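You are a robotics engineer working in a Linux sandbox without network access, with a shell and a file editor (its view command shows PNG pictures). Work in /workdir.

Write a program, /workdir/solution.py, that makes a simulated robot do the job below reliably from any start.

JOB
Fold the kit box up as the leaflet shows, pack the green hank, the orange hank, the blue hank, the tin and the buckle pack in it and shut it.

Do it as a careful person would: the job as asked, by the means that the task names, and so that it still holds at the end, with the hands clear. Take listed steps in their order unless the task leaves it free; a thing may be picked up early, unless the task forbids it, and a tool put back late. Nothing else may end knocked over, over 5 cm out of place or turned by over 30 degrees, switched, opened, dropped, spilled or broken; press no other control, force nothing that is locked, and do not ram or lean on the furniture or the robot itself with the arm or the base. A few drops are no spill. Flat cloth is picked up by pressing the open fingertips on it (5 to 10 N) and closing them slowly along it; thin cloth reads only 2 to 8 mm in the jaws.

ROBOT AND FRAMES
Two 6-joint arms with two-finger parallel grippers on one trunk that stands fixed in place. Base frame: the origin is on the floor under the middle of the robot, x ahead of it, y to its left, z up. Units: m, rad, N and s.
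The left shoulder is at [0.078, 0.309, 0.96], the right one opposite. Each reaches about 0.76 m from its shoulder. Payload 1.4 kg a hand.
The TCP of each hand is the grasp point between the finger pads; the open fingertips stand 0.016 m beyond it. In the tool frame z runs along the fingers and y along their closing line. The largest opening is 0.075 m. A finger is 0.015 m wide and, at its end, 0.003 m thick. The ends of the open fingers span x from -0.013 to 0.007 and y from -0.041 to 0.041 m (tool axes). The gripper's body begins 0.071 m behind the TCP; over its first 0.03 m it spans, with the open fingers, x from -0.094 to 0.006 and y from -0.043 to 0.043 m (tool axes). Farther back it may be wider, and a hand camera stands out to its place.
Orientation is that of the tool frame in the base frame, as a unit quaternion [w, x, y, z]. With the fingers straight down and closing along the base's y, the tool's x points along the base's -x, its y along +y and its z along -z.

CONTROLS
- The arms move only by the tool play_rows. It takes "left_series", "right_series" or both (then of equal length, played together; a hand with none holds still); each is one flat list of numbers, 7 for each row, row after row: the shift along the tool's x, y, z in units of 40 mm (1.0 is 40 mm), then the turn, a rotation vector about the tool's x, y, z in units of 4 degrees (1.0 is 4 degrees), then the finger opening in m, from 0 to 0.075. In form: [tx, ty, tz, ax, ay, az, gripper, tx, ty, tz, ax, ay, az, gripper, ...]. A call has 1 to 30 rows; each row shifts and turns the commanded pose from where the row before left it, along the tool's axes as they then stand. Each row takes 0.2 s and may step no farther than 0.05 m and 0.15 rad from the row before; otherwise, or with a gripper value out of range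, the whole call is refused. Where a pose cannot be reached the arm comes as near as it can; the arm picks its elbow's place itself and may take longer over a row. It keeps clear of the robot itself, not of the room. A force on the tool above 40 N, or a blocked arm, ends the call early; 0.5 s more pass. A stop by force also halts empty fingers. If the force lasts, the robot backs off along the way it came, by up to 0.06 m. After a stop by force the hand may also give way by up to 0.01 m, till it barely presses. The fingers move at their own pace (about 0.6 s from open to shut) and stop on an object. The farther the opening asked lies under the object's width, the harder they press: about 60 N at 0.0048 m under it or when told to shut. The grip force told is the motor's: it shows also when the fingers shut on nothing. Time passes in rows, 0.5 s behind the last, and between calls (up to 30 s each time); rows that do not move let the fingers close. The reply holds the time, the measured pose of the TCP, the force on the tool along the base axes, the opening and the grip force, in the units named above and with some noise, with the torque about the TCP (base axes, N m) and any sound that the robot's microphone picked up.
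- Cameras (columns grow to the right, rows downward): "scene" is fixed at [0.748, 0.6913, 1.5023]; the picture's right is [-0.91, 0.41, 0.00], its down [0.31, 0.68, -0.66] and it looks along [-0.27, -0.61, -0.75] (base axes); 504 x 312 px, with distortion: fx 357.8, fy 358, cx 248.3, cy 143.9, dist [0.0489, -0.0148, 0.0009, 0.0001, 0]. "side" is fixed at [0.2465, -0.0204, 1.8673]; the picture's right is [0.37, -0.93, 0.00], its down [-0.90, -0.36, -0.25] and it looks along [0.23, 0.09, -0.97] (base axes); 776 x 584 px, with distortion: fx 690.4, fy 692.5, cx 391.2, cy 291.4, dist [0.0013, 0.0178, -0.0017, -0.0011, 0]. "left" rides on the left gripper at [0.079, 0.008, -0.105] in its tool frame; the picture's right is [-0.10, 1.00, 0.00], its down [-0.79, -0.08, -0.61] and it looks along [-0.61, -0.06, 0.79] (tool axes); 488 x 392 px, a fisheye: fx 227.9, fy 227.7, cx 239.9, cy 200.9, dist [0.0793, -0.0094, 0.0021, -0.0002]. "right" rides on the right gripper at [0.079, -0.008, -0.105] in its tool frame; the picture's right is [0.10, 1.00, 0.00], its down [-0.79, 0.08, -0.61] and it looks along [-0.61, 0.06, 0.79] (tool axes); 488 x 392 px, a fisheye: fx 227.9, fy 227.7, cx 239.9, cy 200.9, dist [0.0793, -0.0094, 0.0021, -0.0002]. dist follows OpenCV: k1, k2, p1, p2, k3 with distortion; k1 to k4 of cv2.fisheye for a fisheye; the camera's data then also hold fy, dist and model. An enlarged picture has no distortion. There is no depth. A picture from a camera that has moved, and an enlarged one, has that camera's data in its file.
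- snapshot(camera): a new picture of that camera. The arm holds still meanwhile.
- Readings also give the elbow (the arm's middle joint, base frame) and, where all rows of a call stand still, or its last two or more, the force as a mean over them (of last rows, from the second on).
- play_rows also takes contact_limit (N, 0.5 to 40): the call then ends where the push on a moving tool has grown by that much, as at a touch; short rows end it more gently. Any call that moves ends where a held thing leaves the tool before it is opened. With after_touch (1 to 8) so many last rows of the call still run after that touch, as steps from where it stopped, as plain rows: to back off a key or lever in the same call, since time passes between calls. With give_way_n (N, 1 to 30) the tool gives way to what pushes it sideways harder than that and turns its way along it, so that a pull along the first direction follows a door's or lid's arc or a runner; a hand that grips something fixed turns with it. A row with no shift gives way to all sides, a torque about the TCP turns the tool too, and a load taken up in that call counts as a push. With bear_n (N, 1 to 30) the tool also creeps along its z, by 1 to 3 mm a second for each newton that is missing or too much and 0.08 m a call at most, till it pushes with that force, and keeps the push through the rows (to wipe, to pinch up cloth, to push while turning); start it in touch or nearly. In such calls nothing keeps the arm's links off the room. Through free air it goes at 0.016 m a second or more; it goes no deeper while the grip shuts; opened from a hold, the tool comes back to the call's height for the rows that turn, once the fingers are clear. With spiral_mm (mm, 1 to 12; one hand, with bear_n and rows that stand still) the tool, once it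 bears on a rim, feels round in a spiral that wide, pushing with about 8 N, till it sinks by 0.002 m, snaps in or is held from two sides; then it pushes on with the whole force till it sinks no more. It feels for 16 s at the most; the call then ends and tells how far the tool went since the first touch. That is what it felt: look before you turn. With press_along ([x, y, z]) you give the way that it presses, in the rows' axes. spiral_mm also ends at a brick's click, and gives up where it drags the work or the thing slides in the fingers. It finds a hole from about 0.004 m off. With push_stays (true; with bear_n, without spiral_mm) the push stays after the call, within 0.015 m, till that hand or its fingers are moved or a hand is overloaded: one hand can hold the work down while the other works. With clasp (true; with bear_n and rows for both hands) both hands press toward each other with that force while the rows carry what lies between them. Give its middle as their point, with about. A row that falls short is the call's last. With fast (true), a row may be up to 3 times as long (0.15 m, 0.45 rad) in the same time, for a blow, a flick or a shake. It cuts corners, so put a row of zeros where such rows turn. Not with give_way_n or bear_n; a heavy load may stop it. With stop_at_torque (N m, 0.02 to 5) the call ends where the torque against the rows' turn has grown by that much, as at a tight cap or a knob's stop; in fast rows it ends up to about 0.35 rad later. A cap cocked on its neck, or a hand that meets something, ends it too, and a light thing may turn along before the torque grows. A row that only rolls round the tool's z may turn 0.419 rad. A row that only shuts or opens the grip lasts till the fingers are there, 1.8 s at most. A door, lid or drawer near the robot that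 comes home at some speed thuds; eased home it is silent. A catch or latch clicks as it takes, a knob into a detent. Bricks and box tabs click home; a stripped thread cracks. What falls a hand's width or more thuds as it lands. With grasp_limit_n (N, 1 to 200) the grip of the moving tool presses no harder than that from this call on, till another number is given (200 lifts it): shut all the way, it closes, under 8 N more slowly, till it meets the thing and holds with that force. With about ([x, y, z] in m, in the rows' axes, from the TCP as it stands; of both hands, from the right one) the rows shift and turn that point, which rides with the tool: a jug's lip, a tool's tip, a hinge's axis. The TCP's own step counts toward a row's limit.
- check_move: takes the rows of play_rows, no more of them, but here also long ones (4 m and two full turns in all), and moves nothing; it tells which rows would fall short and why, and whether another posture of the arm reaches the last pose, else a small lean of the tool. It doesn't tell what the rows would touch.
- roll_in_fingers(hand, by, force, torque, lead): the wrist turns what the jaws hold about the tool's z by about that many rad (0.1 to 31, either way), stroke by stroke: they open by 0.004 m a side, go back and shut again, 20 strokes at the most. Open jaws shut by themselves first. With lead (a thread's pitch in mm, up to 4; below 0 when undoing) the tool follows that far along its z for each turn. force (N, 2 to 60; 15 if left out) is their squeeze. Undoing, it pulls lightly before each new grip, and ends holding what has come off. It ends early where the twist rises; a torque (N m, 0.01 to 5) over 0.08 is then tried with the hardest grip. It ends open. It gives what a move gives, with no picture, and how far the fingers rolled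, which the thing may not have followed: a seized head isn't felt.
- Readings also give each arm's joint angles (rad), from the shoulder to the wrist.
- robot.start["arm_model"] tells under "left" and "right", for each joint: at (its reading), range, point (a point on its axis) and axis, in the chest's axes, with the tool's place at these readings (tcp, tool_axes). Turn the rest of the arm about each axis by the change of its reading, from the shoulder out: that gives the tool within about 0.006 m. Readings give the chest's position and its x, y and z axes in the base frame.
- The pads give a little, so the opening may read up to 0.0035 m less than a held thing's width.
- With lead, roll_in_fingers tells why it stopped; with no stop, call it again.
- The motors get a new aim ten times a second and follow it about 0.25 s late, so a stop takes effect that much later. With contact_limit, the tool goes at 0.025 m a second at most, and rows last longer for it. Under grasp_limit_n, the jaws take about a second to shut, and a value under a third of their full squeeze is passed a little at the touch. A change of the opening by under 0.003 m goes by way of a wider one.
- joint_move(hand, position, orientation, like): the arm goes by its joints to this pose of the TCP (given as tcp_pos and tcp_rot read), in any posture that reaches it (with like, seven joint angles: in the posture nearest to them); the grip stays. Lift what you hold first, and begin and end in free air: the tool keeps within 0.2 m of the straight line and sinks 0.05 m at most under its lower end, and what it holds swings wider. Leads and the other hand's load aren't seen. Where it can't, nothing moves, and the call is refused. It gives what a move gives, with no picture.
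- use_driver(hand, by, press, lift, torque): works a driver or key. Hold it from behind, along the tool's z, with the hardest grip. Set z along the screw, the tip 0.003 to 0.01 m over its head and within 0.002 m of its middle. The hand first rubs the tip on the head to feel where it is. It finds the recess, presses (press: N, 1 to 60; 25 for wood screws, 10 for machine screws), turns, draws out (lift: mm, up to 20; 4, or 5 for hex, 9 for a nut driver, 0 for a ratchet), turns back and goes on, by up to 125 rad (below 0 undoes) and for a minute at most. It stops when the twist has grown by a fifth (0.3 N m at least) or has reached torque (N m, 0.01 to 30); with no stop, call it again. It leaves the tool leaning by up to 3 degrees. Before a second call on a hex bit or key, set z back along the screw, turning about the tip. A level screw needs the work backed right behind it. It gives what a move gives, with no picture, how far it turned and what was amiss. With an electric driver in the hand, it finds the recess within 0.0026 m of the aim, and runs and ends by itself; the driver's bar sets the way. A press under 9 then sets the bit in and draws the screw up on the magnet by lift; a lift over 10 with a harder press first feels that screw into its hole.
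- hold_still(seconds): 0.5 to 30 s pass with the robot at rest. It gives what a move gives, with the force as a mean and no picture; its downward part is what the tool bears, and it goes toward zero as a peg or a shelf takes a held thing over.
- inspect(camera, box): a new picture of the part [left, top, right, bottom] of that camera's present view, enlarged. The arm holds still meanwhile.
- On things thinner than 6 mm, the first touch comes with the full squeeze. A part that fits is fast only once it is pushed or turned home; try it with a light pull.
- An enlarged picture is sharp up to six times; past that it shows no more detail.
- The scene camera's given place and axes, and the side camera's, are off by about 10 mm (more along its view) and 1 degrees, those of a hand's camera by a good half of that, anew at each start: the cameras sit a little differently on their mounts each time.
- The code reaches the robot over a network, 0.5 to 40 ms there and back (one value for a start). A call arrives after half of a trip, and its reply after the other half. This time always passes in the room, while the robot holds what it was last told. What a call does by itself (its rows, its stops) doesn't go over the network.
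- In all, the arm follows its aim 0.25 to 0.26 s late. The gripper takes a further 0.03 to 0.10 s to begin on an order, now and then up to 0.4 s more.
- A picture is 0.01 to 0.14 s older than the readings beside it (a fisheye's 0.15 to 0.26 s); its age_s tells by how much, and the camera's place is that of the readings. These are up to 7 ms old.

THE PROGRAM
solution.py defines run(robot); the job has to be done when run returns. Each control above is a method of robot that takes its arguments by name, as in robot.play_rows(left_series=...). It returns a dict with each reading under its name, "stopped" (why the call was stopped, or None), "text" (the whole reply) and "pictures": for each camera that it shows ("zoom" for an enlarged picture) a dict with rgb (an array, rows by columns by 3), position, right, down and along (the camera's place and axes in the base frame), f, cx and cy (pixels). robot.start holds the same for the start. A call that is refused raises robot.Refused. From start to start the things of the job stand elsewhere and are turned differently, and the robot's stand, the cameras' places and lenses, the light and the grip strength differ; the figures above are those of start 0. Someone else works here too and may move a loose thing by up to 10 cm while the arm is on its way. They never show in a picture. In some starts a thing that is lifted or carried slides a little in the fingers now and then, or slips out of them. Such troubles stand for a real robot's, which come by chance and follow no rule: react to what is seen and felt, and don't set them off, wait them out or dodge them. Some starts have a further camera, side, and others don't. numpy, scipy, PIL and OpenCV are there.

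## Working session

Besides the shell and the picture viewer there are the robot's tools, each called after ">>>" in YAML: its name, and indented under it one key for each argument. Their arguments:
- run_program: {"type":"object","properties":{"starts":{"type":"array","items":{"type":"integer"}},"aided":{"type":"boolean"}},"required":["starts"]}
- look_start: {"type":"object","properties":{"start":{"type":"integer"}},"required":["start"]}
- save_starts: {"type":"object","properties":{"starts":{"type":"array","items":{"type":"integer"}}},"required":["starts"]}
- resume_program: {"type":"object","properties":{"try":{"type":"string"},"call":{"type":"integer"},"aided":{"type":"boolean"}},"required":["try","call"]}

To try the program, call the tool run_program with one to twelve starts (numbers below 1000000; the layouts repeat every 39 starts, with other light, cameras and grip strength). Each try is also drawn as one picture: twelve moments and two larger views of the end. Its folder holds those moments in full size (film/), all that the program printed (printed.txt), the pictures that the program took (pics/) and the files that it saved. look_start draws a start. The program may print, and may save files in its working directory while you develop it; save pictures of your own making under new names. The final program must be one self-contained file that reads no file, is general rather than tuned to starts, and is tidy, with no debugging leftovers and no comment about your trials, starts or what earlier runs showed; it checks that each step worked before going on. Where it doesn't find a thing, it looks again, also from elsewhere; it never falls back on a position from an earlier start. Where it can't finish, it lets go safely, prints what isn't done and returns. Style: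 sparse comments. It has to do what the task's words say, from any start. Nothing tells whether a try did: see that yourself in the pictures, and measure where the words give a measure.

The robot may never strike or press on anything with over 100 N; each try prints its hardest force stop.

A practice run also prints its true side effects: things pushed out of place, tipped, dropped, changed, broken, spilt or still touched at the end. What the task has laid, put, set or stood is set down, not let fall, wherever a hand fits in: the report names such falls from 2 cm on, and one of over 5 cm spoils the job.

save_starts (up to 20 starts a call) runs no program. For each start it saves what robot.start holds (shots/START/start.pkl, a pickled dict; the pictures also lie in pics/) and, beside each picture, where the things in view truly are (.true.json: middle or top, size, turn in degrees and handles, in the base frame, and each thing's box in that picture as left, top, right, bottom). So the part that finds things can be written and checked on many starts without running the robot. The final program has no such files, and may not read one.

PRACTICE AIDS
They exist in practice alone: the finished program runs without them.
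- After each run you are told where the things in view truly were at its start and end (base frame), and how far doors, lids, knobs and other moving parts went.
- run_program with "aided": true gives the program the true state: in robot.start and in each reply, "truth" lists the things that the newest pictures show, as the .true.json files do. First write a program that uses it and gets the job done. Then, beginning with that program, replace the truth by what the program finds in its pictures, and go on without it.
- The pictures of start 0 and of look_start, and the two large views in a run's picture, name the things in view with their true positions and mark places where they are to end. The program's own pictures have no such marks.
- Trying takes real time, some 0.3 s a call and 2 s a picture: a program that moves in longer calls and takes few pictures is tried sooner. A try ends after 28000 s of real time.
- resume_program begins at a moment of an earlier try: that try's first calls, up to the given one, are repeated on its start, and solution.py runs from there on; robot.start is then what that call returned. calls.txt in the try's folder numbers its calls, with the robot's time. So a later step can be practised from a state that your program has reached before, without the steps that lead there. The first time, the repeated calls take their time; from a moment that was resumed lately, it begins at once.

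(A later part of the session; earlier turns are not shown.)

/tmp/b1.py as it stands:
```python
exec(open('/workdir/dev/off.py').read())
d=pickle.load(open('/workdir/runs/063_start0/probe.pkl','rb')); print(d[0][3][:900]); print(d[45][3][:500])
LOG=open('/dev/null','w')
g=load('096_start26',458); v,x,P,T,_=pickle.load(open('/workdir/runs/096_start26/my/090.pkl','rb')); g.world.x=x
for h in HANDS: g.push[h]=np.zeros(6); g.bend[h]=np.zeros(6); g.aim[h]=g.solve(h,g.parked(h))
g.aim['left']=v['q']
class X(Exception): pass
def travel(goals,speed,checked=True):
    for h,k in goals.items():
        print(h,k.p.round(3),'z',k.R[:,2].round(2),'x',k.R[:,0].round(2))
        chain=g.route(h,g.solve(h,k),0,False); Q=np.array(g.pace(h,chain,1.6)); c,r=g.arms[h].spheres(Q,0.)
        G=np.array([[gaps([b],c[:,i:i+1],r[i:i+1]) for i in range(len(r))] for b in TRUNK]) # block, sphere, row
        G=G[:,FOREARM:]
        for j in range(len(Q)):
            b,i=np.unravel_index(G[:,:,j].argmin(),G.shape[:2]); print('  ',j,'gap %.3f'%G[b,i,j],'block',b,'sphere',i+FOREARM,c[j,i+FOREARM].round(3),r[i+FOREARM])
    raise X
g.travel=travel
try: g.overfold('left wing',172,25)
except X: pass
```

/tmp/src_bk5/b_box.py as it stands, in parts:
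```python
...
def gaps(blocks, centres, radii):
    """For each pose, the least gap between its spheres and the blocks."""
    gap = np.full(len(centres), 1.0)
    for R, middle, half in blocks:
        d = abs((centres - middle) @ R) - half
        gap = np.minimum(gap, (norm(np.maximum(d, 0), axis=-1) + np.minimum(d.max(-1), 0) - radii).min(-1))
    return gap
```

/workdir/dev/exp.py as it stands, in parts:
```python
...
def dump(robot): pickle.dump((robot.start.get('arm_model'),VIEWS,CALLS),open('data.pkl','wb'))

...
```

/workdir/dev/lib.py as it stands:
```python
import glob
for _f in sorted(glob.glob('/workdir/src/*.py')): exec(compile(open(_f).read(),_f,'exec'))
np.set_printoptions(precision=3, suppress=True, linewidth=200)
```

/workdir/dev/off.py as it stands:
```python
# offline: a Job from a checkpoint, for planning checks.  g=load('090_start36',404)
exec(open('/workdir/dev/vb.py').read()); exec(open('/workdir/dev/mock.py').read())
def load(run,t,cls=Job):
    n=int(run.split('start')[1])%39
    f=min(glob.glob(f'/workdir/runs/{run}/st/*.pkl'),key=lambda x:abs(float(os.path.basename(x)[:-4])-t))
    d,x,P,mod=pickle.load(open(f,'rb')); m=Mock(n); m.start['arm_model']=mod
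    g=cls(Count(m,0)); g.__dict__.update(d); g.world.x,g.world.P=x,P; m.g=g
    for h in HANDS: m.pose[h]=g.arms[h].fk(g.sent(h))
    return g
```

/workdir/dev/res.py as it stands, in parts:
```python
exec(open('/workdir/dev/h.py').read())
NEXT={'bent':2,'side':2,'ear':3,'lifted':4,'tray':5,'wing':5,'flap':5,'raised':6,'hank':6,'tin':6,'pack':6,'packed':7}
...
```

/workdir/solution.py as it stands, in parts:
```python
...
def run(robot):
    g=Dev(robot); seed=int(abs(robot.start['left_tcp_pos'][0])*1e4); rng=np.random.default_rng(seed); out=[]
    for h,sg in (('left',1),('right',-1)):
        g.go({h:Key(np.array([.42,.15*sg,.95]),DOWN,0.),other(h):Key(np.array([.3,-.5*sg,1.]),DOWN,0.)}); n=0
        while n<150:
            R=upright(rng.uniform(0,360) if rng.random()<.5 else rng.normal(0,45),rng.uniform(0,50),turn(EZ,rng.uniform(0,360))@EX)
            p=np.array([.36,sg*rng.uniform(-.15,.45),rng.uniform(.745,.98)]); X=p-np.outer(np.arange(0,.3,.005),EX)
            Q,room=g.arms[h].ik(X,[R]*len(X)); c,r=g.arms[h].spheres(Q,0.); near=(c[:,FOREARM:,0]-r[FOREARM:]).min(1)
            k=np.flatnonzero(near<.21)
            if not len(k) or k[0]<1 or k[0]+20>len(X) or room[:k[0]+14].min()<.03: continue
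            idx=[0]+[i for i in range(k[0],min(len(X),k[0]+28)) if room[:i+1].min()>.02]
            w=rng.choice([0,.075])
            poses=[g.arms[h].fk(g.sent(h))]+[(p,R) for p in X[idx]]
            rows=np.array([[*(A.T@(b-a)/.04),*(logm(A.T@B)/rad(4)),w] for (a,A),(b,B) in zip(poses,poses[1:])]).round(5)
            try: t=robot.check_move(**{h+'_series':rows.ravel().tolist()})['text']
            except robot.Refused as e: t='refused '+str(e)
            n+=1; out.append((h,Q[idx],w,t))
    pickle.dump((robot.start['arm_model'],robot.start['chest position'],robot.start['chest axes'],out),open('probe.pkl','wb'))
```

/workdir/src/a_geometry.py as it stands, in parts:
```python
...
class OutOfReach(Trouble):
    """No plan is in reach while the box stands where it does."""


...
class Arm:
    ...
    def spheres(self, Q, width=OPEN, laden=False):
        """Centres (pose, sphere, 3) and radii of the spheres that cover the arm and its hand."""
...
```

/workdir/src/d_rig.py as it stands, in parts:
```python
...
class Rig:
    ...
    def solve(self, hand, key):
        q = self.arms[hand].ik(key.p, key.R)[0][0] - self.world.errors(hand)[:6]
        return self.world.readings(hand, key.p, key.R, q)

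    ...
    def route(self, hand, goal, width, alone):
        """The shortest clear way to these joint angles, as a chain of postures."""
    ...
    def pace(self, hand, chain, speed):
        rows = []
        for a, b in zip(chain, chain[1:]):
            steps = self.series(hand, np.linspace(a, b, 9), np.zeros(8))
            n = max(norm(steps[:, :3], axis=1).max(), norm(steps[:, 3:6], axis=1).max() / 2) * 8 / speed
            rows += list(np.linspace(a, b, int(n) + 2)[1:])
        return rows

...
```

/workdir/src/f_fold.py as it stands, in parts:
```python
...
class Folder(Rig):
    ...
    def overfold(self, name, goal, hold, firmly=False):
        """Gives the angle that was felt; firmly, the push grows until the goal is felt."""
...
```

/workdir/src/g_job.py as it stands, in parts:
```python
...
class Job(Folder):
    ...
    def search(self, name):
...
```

>>> run_program:
  starts: [26,1]
  aided: true

```text
start 26: the program crashed; ended at 2 s after 2 calls; force stops 0; side effects: none; picture: runs/097_start26/film.png
truly, at the start (base frame, m): kit box middle [0.31, 0.036, 0.741], turned 9.0 degrees; green hank middle [0.34, -0.294, 0.75], turned -68.0 degrees; kit box inside top [0.31, 0.038, 0.743], turned 9.0 degrees; orange hank middle [0.345, -0.393, 0.75], turned 166.0 degrees; blue hank middle [0.198, 0.424, 0.75], turned 52.0 degrees; tin middle [0.505, -0.218, 0.749], turned -161.0 degrees; buckle pack middle [0.336, 0.442, 0.749], turned -165.0 degrees; kit box inner wall middle [0.336, -0.129, 0.741], turned to -0.0 degrees (shut 90.0, open 0.0); kit box wall top middle [0.331, -0.1, 0.741], turned to -0.0 degrees (shut 90.0, open 0.0); kit box front wall middle [0.327, -0.071, 0.741], turned to -0.0 degrees (shut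 90.0, open 0.0); kit box left front ear middle [0.2, -0.09, 0.741], turned to -0.0 degrees (shut 90.0, open 0.0); cord end fuser plug middle [0.23, 0.653, 0.83], turned 180.0 degrees; kit box right front ear middle [0.453, -0.05, 0.741], turned to -0.0 degrees (shut 90.0, open 0.0); kit box lid flap middle [0.262, 0.342, 0.741], turned to 0.0 degrees (shut 90.0, open 0.0); kit box left side middle [0.183, 0.017, 0.741], turned to 0.0 degrees (shut 90.0, open 0.0); kit box right side middle [0.437, 0.056, 0.741], turned to 0.0 degrees (shut 90.0, open 0.0)
truly, at the end (base frame, m): kit box middle [0.31, 0.036, 0.741], turned 9.0 degrees; green hank middle [0.34, -0.294, 0.75], turned -68.0 degrees; kit box inside top [0.31, 0.038, 0.743], turned 9.0 degrees; orange hank middle [0.345, -0.393, 0.75], turned 166.0 degrees; blue hank middle [0.198, 0.424, 0.75], turned 52.0 degrees; tin middle [0.505, -0.218, 0.749], turned -161.0 degrees; buckle pack middle [0.336, 0.442, 0.749], turned -165.0 degrees; kit box right back ear middle [0.42, 0.162, 0.741], turned to 0.0 degrees (shut 90.0, open 0.0); kit box right lid wing middle [0.393, 0.267, 0.741], turned to 0.0 degrees (shut 90.0, open 0.0); kit box lid middle [0.277, 0.245, 0.741], turned to 0.0 degrees (shut 90.0, open 0.0); kit box back wall middle [0.293, 0.143, 0.741], turned to -0.0 degrees (shut 90.0, open 0.0); kit box right side middle [0.437, 0.056, 0.741], turned to 0.0 degrees (shut 90.0, open 0.0); kit box leaflet middle [0.649, 0.071, 0.873], turned -79.0 degrees; kit box lid flap middle [0.262, 0.342, 0.741], turned to 0.0 degrees (shut 90.0, open 0.0); kit box left lid wing middle [0.161, 0.23, 0.741], turned to 0.0 degrees (shut 90.0, open 0.0); kit box right front ear middle [0.453, -0.05, 0.741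], turned to -0.0 degrees (shut 90.0, open 0.0)
truly, parts that move: kit box inner wall turns from 90 (shut) to 0 (open) degrees: -0 at the start, -0 to -0 on the way, -0 at the end; kit box wall top turns from 90 (shut) to 0 (open) degrees: -0 at the start, -0 to -0 on the way, -0 at the end; kit box front wall turns from 90 (shut) to 0 (open) degrees: -0 at the start, -0 to -0 on the way, -0 at the end; kit box left front ear turns from 90 (shut) to 0 (open) degrees: -0 at the start, -0 to -0 on the way, -0 at the end; kit box right front ear turns from 90 (shut) to 0 (open) degrees: -0 at the start, -0 to -0 on the way, -0 at the end; kit box lid flap turns from 90 (shut) to 0 (open) degrees: 0 at the start, 0 to 0 on the way, 0 at the end; kit box left side turns from 90 (shut) to 0 (open) degrees: 0 at the start, 0 to 0 on the way, 0 at the end; kit box right side turns from 90 (shut) to 0 (open) degrees: 0 at the start, 0 to 0 on the way, 0 at the end
Traceback (most recent call last):
  File "solution.py", line 5, in run
    g.go({h:Key(np.array([.42,.15*sg,.95]),DOWN,0.),other(h):Key(np.array([.3,-.5*sg,1.]),DOWN,0.)}); n=0
    ~~~~^^^^^^^^^^^^^^^^^^^^^^^^^^^^^^^^^^^^^^^^^^^^^^^^^^^^^^^^^^^^^^^^^^^^^^^^^^^^^^^^^^^^^^^^^^^^
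  File "<string>", line 57, in go
  File "/workdir/src/d_rig.py", line 278, in go
    if self.travel(goals, speed):
       ~~~~~~~~~~~^^^^^^^^^^^^^^
  File "/workdir/src/d_rig.py", line 267, in travel
    self.play(paths, fast=speed > 1, **({} if self.laden else {"grasp_limit_n": 200}))
    ~~~~~~~~~^^^^^^^^^^^^^^^^^^^^^^^^^^^^^^^^^^^^^^^^^^^^^^^^^^^^^^^^^^^^^^^^^^^^^^^^^
  File "/workdir/src/d_rig.py", line 134, in play
    self.send({h: np.array(Q) for h, Q in sent.items()}, widths, **options)
    ~~~~~~~~~^^^^^^^^^^^^^^^^^^^^^^^^^^^^^^^^^^^^^^^^^^^^^^^^^^^^^^^^^^^^^^
  File "/workdir/src/d_rig.py", line 96, in send
    self.halt(HANDS, self.reply["stopped"])
    ~~~~~~~~~^^^^^^^^^^^^^^^^^^^^^^^^^^^^^^
  File "/workdir/src/d_rig.py", line 107, in halt
    raise Stopped(why)
<run_path>.Stopped: stopped in row 8 (right hand): the arm was blocked (forearm on something outside); the commanded pose is now the measured one

start 1: the program crashed; ended at 2 s after 2 calls; force stops 1, the hardest at 40 N; side effects: none; picture: runs/097_start1/film.png
truly, at the start (base frame, m): kit box middle [0.514, 0.044, 0.741], turned 19.0 degrees; green hank middle [0.577, -0.301, 0.75], turned -21.0 degrees; kit box inside top [0.514, 0.045, 0.743], turned 19.0 degrees; orange hank middle [0.432, -0.267, 0.75], turned 51.0 degrees; blue hank middle [0.351, 0.372, 0.75], turned -178.0 degrees; tin middle [0.638, -0.233, 0.749], turned -93.0 degrees; buckle pack middle [0.565, 0.406, 0.749], turned -170.0 degrees; kit box left lid wing middle [0.332, 0.207, 0.741], turned to 0.0 degrees (shut 90.0, open 0.0); kit box left back ear middle [0.358, 0.103, 0.741], turned to 0.0 degrees (shut 90.0, open 0.0); kit box left front ear middle [0.429, -0.1, 0.741], turned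 to -0.0 degrees (shut 90.0, open 0.0); kit box left side middle [0.393, 0.001, 0.741], turned to 0.0 degrees (shut 90.0, open 0.0); kit box lid middle [0.444, 0.243, 0.741], turned to 0.0 degrees (shut 90.0, open 0.0); kit box back wall middle [0.478, 0.146, 0.741], turned to -0.0 degrees (shut 90.0, open 0.0); kit box lid flap middle [0.411, 0.336, 0.741], turned to 0.0 degrees (shut 90.0, open 0.0); kit box front wall middle [0.55, -0.058, 0.741], turned to -0.0 degrees (shut 90.0, open 0.0); kit box wall top middle [0.56, -0.087, 0.741], turned to -0.0 degrees (shut 90.0, open 0.0)
truly, at the end (base frame, m): kit box middle [0.514, 0.044, 0.741], turned 19.0 degrees; green hank middle [0.577, -0.301, 0.75], turned -21.0 degrees; kit box inside top [0.514, 0.045, 0.743], turned 19.0 degrees; orange hank middle [0.432, -0.267, 0.75], turned 51.0 degrees; blue hank middle [0.351, 0.372, 0.75], turned -178.0 degrees; tin middle [0.638, -0.233, 0.749], turned -93.0 degrees; buckle pack middle [0.565, 0.406, 0.749], turned -170.0 degrees; kit box back wall middle [0.478, 0.146, 0.741], turned to -0.0 degrees (shut 90.0, open 0.0); kit box left back ear middle [0.358, 0.103, 0.741], turned to 0.0 degrees (shut 90.0, open 0.0); kit box lid middle [0.444, 0.243, 0.741], turned to 0.0 degrees (shut 90.0, open 0.0); kit box left lid wing middle [0.332, 0.207, 0.741], turned to 0.0 degrees (shut 90.0, open 0.0); kit box left side middle [0.393, 0.001, 0.741], turned to 0.0 degrees (shut 90.0, open 0.0); kit box right back ear middle [0.599, 0.188, 0.741], turned to 0.0 degrees (shut 90.0, open 0.0); kit box lid flap middle [0.411, 0.336, 0.741], turned to 0.0 degrees (shut 90.0, open 0.0); kit box right lid wing middle [0.554, 0.285, 0.741], turned to 0.0 degrees (shut 90.0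, open 0.0); kit box right side middle [0.635, 0.086, 0.741], turned to 0.0 degrees (shut 90.0, open 0.0)
truly, parts that move: kit box left lid wing turns from 90 (shut) to 0 (open) degrees: 0 at the start, 0 to 0 on the way, 0 at the end; kit box left back ear turns from 90 (shut) to 0 (open) degrees: 0 at the start, 0 to 0 on the way, 0 at the end; kit box left front ear turns from 90 (shut) to 0 (open) degrees: -0 at the start, -0 to -0 on the way, -0 at the end; kit box left side turns from 90 (shut) to 0 (open) degrees: 0 at the start, 0 to 0 on the way, 0 at the end; kit box lid turns from 90 (shut) to 0 (open) degrees: 0 at the start, 0 to 0 on the way, 0 at the end; kit box back wall turns from 90 (shut) to 0 (open) degrees: -0 at the start, -0 to -0 on the way, -0 at the end; kit box lid flap turns from 90 (shut) to 0 (open) degrees: 0 at the start, 0 to 0 on the way, 0 at the end; kit box front wall turns from 90 (shut) to 0 (open) degrees: -0 at the start, -0 to -0 on the way, -0 at the end
Traceback (most recent call last):
  File "solution.py", line 5, in run
    g.go({h:Key(np.array([.42,.15*sg,.95]),DOWN,0.),other(h):Key(np.array([.3,-.5*sg,1.]),DOWN,0.)}); n=0
    ~~~~^^^^^^^^^^^^^^^^^^^^^^^^^^^^^^^^^^^^^^^^^^^^^^^^^^^^^^^^^^^^^^^^^^^^^^^^^^^^^^^^^^^^^^^^^^^^
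  File "<string>", line 57, in go
  File "/workdir/src/d_rig.py", line 278, in go
    if self.travel(goals, speed):
       ~~~~~~~~~~~^^^^^^^^^^^^^^
  File "/workdir/src/d_rig.py", line 267, in travel
    self.play(paths, fast=speed > 1, **({} if self.laden else {"grasp_limit_n": 200}))
    ~~~~~~~~~^^^^^^^^^^^^^^^^^^^^^^^^^^^^^^^^^^^^^^^^^^^^^^^^^^^^^^^^^^^^^^^^^^^^^^^^^
  File "/workdir/src/d_rig.py", line 134, in play
    self.send({h: np.array(Q) for h, Q in sent.items()}, widths, **options)
    ~~~~~~~~~^^^^^^^^^^^^^^^^^^^^^^^^^^^^^^^^^^^^^^^^^^^^^^^^^^^^^^^^^^^^^^
  File "/workdir/src/d_rig.py", line 96, in send
    self.halt(HANDS, self.reply["stopped"])
    ~~~~~~~~~^^^^^^^^^^^^^^^^^^^^^^^^^^^^^^
  File "/workdir/src/d_rig.py", line 107, in halt
    raise Stopped(why)
<run_path>.Stopped: stopped in row 8 (right hand): the force on the tool passed its limit at 40 N (the readings are from after the stop); the commanded pose is now the measured one
```

```bash
cd /workdir; sed -i 's/Key(np.array(\[.3,-.5\*sg,1.\]),DOWN,0.)/Key(np.array([.4,-.34*sg,1.]),DOWN,0.)/; s/rng.uniform(-.15,.45)/rng.uniform(-.1,.45)/' solution.py
```

```text
(no output)
```

>>> run_program:
  starts: [26]
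  aided: true

```text
start 26: the program ran to its end; ended at 7 s after 304 calls; force stops 0; side effects: none; picture: runs/098_start26/film.png
truly, at the start (base frame, m): kit box middle [0.31, 0.036, 0.741], turned 9.0 degrees; green hank middle [0.34, -0.294, 0.75], turned -68.0 degrees; kit box inside top [0.31, 0.038, 0.743], turned 9.0 degrees; orange hank middle [0.345, -0.393, 0.75], turned 166.0 degrees; blue hank middle [0.198, 0.424, 0.75], turned 52.0 degrees; tin middle [0.505, -0.218, 0.749], turned -161.0 degrees; buckle pack middle [0.336, 0.442, 0.749], turned -165.0 degrees; kit box inner wall middle [0.336, -0.129, 0.741], turned to -0.0 degrees (shut 90.0, open 0.0); kit box wall top middle [0.331, -0.1, 0.741], turned to -0.0 degrees (shut 90.0, open 0.0); kit box front wall middle [0.327, -0.071, 0.741], turned to -0.0 degrees (shut 90.0, open 0.0); kit box left front ear middle [0.2, -0.09, 0.741], turned to -0.0 degrees (shut 90.0, open 0.0); cord end fuser plug middle [0.23, 0.653, 0.83], turned 180.0 degrees; kit box right front ear middle [0.453, -0.05, 0.741], turned to -0.0 degrees (shut 90.0, open 0.0); kit box lid flap middle [0.262, 0.342, 0.741], turned to 0.0 degrees (shut 90.0, open 0.0); kit box left side middle [0.183, 0.017, 0.741], turned to 0.0 degrees (shut 90.0, open 0.0); kit box right side middle [0.437, 0.056, 0.741], turned to 0.0 degrees (shut 90.0, open 0.0)
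truly, at the end (base frame, m): kit box middle [0.31, 0.036, 0.741], turned 9.0 degrees; green hank middle [0.34, -0.294, 0.75], turned -68.0 degrees; kit box inside top [0.31, 0.038, 0.743], turned 9.0 degrees; orange hank middle [0.345, -0.393, 0.75], turned 166.0 degrees; blue hank middle [0.198, 0.424, 0.75], turned 52.0 degrees; tin middle [0.505, -0.218, 0.749], turned -161.0 degrees; buckle pack middle [0.336, 0.442, 0.749], turned -165.0 degrees; kit box inner wall middle [0.336, -0.129, 0.741], turned to -0.0 degrees (shut 90.0, open 0.0); kit box wall top middle [0.331, -0.1, 0.741], turned to -0.0 degrees (shut 90.0, open 0.0); kit box right front ear middle [0.453, -0.05, 0.741], turned to -0.0 degrees (shut 90.0, open 0.0); kit box front wall middle [0.327, -0.071, 0.741], turned to -0.0 degrees (shut 90.0, open 0.0); kit box right lid wing middle [0.393, 0.267, 0.741], turned to 0.0 degrees (shut 90.0, open 0.0); kit box lid flap middle [0.262, 0.342, 0.741], turned to 0.0 degrees (shut 90.0, open 0.0); kit box right side middle [0.437, 0.056, 0.741], turned to 0.0 degrees (shut 90.0, open 0.0); kit box lid middle [0.277, 0.245, 0.741], turned to 0.0 degrees (shut 90.0, open 0.0); kit box right back ear middle [0.42, 0.162, 0.741], turned to 0.0 degrees (shut 90.0, open 0.0)
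truly, parts that move: kit box inner wall turns from 90 (shut) to 0 (open) degrees: -0 at the start, -0 to -0 on the way, -0 at the end; kit box wall top turns from 90 (shut) to 0 (open) degrees: -0 at the start, -0 to -0 on the way, -0 at the end; kit box front wall turns from 90 (shut) to 0 (open) degrees: -0 at the start, -0 to -0 on the way, -0 at the end; kit box left front ear turns from 90 (shut) to 0 (open) degrees: -0 at the start, -0 to -0 on the way, -0 at the end; kit box right front ear turns from 90 (shut) to 0 (open) degrees: -0 at the start, -0 to -0 on the way, -0 at the end; kit box lid flap turns from 90 (shut) to 0 (open) degrees: 0 at the start, 0 to 0 on the way, 0 at the end; kit box left side turns from 90 (shut) to 0 (open) degrees: 0 at the start, 0 to 0 on the way, 0 at the end; kit box right side turns from 90 (shut) to 0 (open) degrees: 0 at the start, 0 to 0 on the way, 0 at the end
```

```bash
cd /workdir; cat > /tmp/b2.py <<'E'
exec(open('/workdir/dev/h.py').read())
import re
mod,ch,ax,out=pickle.load(open('/workdir/runs/098_start26/probe.pkl','rb')); print(ch,ax)
arms={h:Arm(mod[h],np.array(ch)) for h in HANDS}
D=[]
import collections; print(collections.Counter(re.sub(r'[\d.,]+','',t)[:110].replace('  ','') for *_,t in out).most_common(8))
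for h,Q,w,t in out:
    m=re.search(r"\(row (\d+): the arm would meet the robot's body",t)
    if m and int(m[1])>2: k=int(m[1])-1; D.append((h,Q[k-1],Q[k],w))
    elif 'in reach' in t: D.append((h,Q[-1],None,w))
pickle.dump(D,open('/tmp/body.pkl','wb'))
rows=[]
for h,a,b,w in D:
    q=a if b is None else (a+b)/2
    c,r=arms[h].spheres(q,w); g=gaps(TRUNK,c[:,FOREARM:],r[FOREARM:])[0]
    i=(c[0,FOREARM:,0]-r[FOREARM:]).argmin()+FOREARM
    rows.append((g,b is not None,i,*c[0,i]*[1,1 if h=='left' else -1,1],r[i]))
rows=np.array(rows); H=rows[rows[:,1]>0]; print(len(H),np.percentile(H[:,0],[0,5,25,50,75,90,95,100]).round(3))
np.set_printoptions(precision=3,suppress=True,linewidth=150)
print(H[np.argsort(-H[:,0])][:40][:,[0,2,3,4,5,6]])
E
python3 /tmp/b2.py
```

```text
[0.0001, -0.0002, 0.96] [[1.0, -0.0004, 0.0], [0.0004, 1.0, 0.0], [0.0, 0.0, 1.0]]
[('every row is in reach', 142), ("right hand would fall short: row (row : the arm would meet the robot's body; short bym andrad; no clea", 13), ("left hand would fall short: row(row : the arm would meet the robot's body; short bym andrad; no clea", 11), ("right hand would fall short: row (row : the arm would meet the robot's body; short bym and", 10), ("right hand would fall short: row(row : the arm would meet the robot's body; short bym andrad; no cle", 9), ("left hand would fall short: row(row : the arm would meet the robot's body; short bym andra", 7), ("left hand would fall short: row(row : the arm would meet the robot's body; short bym andrad; no clear ", 7), ("left hand would fall short: row(row : the arm would meet the robot's body; short bym andrad; no cl", 6)]
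157 [-0.071 -0.063 -0.046 -0.027 -0.012  0.001  0.003  0.009]
[[ 0.009 18.     0.193 -0.094  0.828  0.026]
 [ 0.006 18.     0.19   0.125  0.843  0.026]
 [ 0.006 18.     0.152  0.072  0.999  0.026]
 [ 0.006 18.     0.15   0.151  0.952  0.026]
 [ 0.005 18.     0.189  0.308  0.856  0.026]
 [ 0.005 18.     0.189  0.172  0.836  0.026]
 [ 0.005 18.     0.172  0.144  0.961  0.026]
 [ 0.003 29.     0.167  0.202  0.806  0.006]
 [ 0.003 18.     0.187  0.187  0.842  0.026]
 [ 0.003 18.     0.118  0.111  0.964  0.026]
 [ 0.002 18.     0.134  0.175  0.987  0.026]
 [ 0.002 18.     0.111 -0.001  0.955  0.026]
 [ 0.002 14.     0.187 -0.031  0.881  0.027]
 [ 0.001 18.     0.185  0.17   0.852  0.026]
 [ 0.001 18.     0.185  0.145  0.839  0.026]
 [ 0.001 18.     0.185 -0.007  0.845  0.026]
 [ 0.    18.     0.184 -0.028  0.844  0.026]
 [-0.001 18.     0.115 -0.011  0.974  0.026]
 [-0.001 18.     0.183  0.203  0.83   0.026]
 [-0.001 18.     0.183 -0.112  0.861  0.026]
 [-0.001 18.     0.183  0.114  0.815  0.026]
 [-0.002 29.     0.162  0.233  0.771  0.006]
 [-0.003 16.     0.182  0.118  0.854  0.027]
 [-0.003 18.     0.181  0.432  0.811  0.026]
 [-0.003 18.     0.181  0.263  0.855  0.026]
 [-0.004  7.     0.184 -0.073  1.     0.038]
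 [-0.004 18.     0.18   0.161  0.916  0.026]
 [-0.004 14.     0.181  0.298  0.853  0.027]
 [-0.005 18.     0.179  0.053  0.852  0.026]
 [-0.006 18.     0.178  0.002  0.86   0.026]
 [-0.007 18.     0.166  0.293  0.937  0.026]
 [-0.008 13.     0.177 -0.1    0.823  0.027]
 [-0.009 18.     0.175  0.324  0.855  0.026]
 [-0.009 18.     0.101  0.175  0.937  0.026]
 [-0.009 18.     0.129  0.428  0.961  0.026]
 [-0.009  7.     0.167 -0.056  1.083  0.038]
 [-0.01  13.     0.175  0.357  0.848  0.027]
 [-0.011  7.     0.184 -0.022  1.014  0.038]
 [-0.011 18.     0.129 -0.027  0.957  0.026]
 [-0.012 18.     0.172  0.431  0.861  0.026]]
```

```bash
cd /workdir; cat >> /tmp/b2.py <<'E'
print('own arm')
rows=[]
for h,a,b,w in D:
    q=a if b is None else (a+b)/2
    c,r=arms[h].spheres(q,w); g=gaps(TRUNK,c[:,FOREARM:],r[FOREARM:])[0]
    own=norm(c[0,18]-c[0,:10],axis=1)-r[:10]-r[18]; i=own.argmin()
    rows.append((own[i],i,b is not None,g,*c[0,18]*[1,1 if h=='left' else -1,1]))
rows=np.array(rows); print(rows[np.argsort(rows[:,0])][:12])
E
python3 /tmp/b2.py | sed -n '/own arm/,$p'; cat > /tmp/b3.py <<'E'
exec(open('/tmp/b1.py').read().split("def travel")[0].replace("print(d[0][3][:900]); print(d[45][3][:500])",""))
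def travel(goals,speed,checked=True):
    h='left'; k=goals[h]
    chain=g.route(h,g.solve(h,k),0,False); Q=np.array(g.pace(h,chain,1.6)); c,r=g.arms[h].spheres(Q,0.)
    for j in range(len(Q)):
        own=norm(c[j,18]-c[j,:10],axis=1)-r[:10]-r[18]
        G=np.array([gaps(TRUNK,c[j:j+1,i:i+1],r[i:i+1])[0] for i in range(13)])
        print(j,Q[j].round(2),'own %.3f'%own.min(),own.argmin(),G[2:].round(3))
    print(g.arms[h].limits.T)
    raise X
g.travel=travel
try: g.overfold('left wing',172,25)
except X: pass
E
python3 /tmp/b3.py; grep -n "check_move\|play_rows" runs/096_start26/calls.txt | sed -n '/ 48[5-9]\./p' | head; sed -n 318,335p runs/096_start26/calls.txt | cut -c1-150
```

```text
own arm
[[-0.023  0.     1.    -0.053  0.108  0.27   1.054]
 [-0.019  0.     1.    -0.062  0.099  0.308  1.041]
 [-0.014  0.     1.    -0.031  0.13   0.303  1.015]
 [-0.012  0.     0.    -0.038  0.1    0.348  1.045]
 [-0.01   0.     1.    -0.055  0.106  0.317  1.03 ]
 [-0.009  0.     0.    -0.042  0.098  0.364  1.023]
 [-0.007  0.     0.    -0.041  0.098  0.345  1.047]
 [-0.004  0.     1.    -0.051  0.11   0.274  1.031]
 [-0.003  0.     1.    -0.021  0.14   0.27   1.011]
 [-0.002  0.     1.    -0.049  0.111  0.337  1.017]
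 [-0.002  0.     1.    -0.056  0.105  0.319  0.995]
 [ 0.     0.     0.    -0.042  0.097  0.256  1.022]]
0 [ 0.73  0.54  1.87  1.11  1.58 -0.59] own 0.109 9 [-0.003  0.035  0.094  0.119  0.141  0.172  0.21   0.167  0.168  0.177  0.125]
1 [ 0.69  0.52  1.9   1.11  1.57 -0.42] own 0.097 0 [-0.005  0.033  0.093  0.116  0.137  0.167  0.213  0.171  0.173  0.181  0.129]
2 [ 0.65  0.5   1.93  1.11  1.55 -0.25] own 0.080 0 [-0.006  0.033  0.092  0.113  0.132  0.162  0.217  0.174  0.176  0.186  0.131]
3 [ 0.62  0.48  1.96  1.11  1.54 -0.08] own 0.069 0 [-0.007  0.033  0.091  0.109  0.128  0.157  0.214  0.177  0.18   0.189  0.134]
4 [0.58 0.46 1.98 1.1  1.52 0.09] own 0.064 0 [-0.006  0.033  0.09   0.107  0.124  0.152  0.209  0.179  0.182  0.192  0.135]
5 [0.55 0.44 2.01 1.1  1.51 0.26] own 0.067 0 [-0.006  0.033  0.089  0.104  0.12   0.148  0.205  0.181  0.184  0.194  0.136]
6 [0.51 0.42 2.04 1.1  1.49 0.43] own 0.076 0 [-0.005  0.034  0.089  0.101  0.116  0.143  0.2    0.182  0.185  0.195  0.137]
7 [0.47 0.4  2.06 1.1  1.48 0.6 ] own 0.089 0 [-0.004  0.035  0.089  0.099  0.112  0.139  0.195  0.183  0.186  0.196  0.136]
8 [0.44 0.38 2.09 1.1  1.46 0.77] own 0.105 9 [-0.003  0.036  0.089  0.097  0.109  0.135  0.191  0.178  0.185  0.196  0.136]
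9 [0.4  0.36 2.12 1.1  1.45 0.94] own 0.104 9 [-0.002  0.037  0.089  0.095  0.106  0.131  0.187  0.174  0.185  0.195  0.134]
10 [0.36 0.34 2.14 1.1  1.43 1.11] own 0.102 9 [-0.002  0.038  0.089  0.093  0.103  0.127  0.183  0.169  0.183  0.194  0.132]
11 [0.33 0.32 2.17 1.1  1.42 1.28] own 0.101 9 [-0.001  0.038  0.089  0.092  0.1    0.123  0.179  0.165  0.181  0.192  0.13 ]
12 [0.34 0.43 2.25 0.91 1.42 1.29] own 0.101 9 [-0.     0.038  0.09   0.097  0.108  0.129  0.181  0.152  0.171  0.174  0.112]
[[-2.583 -1.536  0.035 -1.536  0.035 -2.059]
 [ 3.019  2.059  3.054  1.536  3.107  2.059]]
304:304 485.5 s play_rows
318 494.3 s check_move
319 494.3 s check_move
320 494.3 s check_move
321 494.3 s check_move
322 494.3 s check_move
323 494.3 s check_move
324 499.2 s check_move
325 501.6 s play_rows
326 504.4 s play_rows
327 505.1 s joint_move
328 507.6 s play_rows
329 508.4 s joint_move
330 508.4 s check_move
331 511.0 s play_rows
332 511.0 s snapshot
333 511.0 s snapshot
334 511.0 s check_move
335 512.7 s play_rows
```

```bash
cd /workdir; wc -l src/*; ls runs | tail -5
```

```text
   200 src/a_geometry.py
   111 src/b_box.py
   361 src/c_world.py
   178 src/c_x_scene.py
   306 src/d_rig.py
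   769 src/f_fold.py
   507 src/g_job.py
  2432 total
096_start26
096_start8
097_start1
097_start26
098_start26
```

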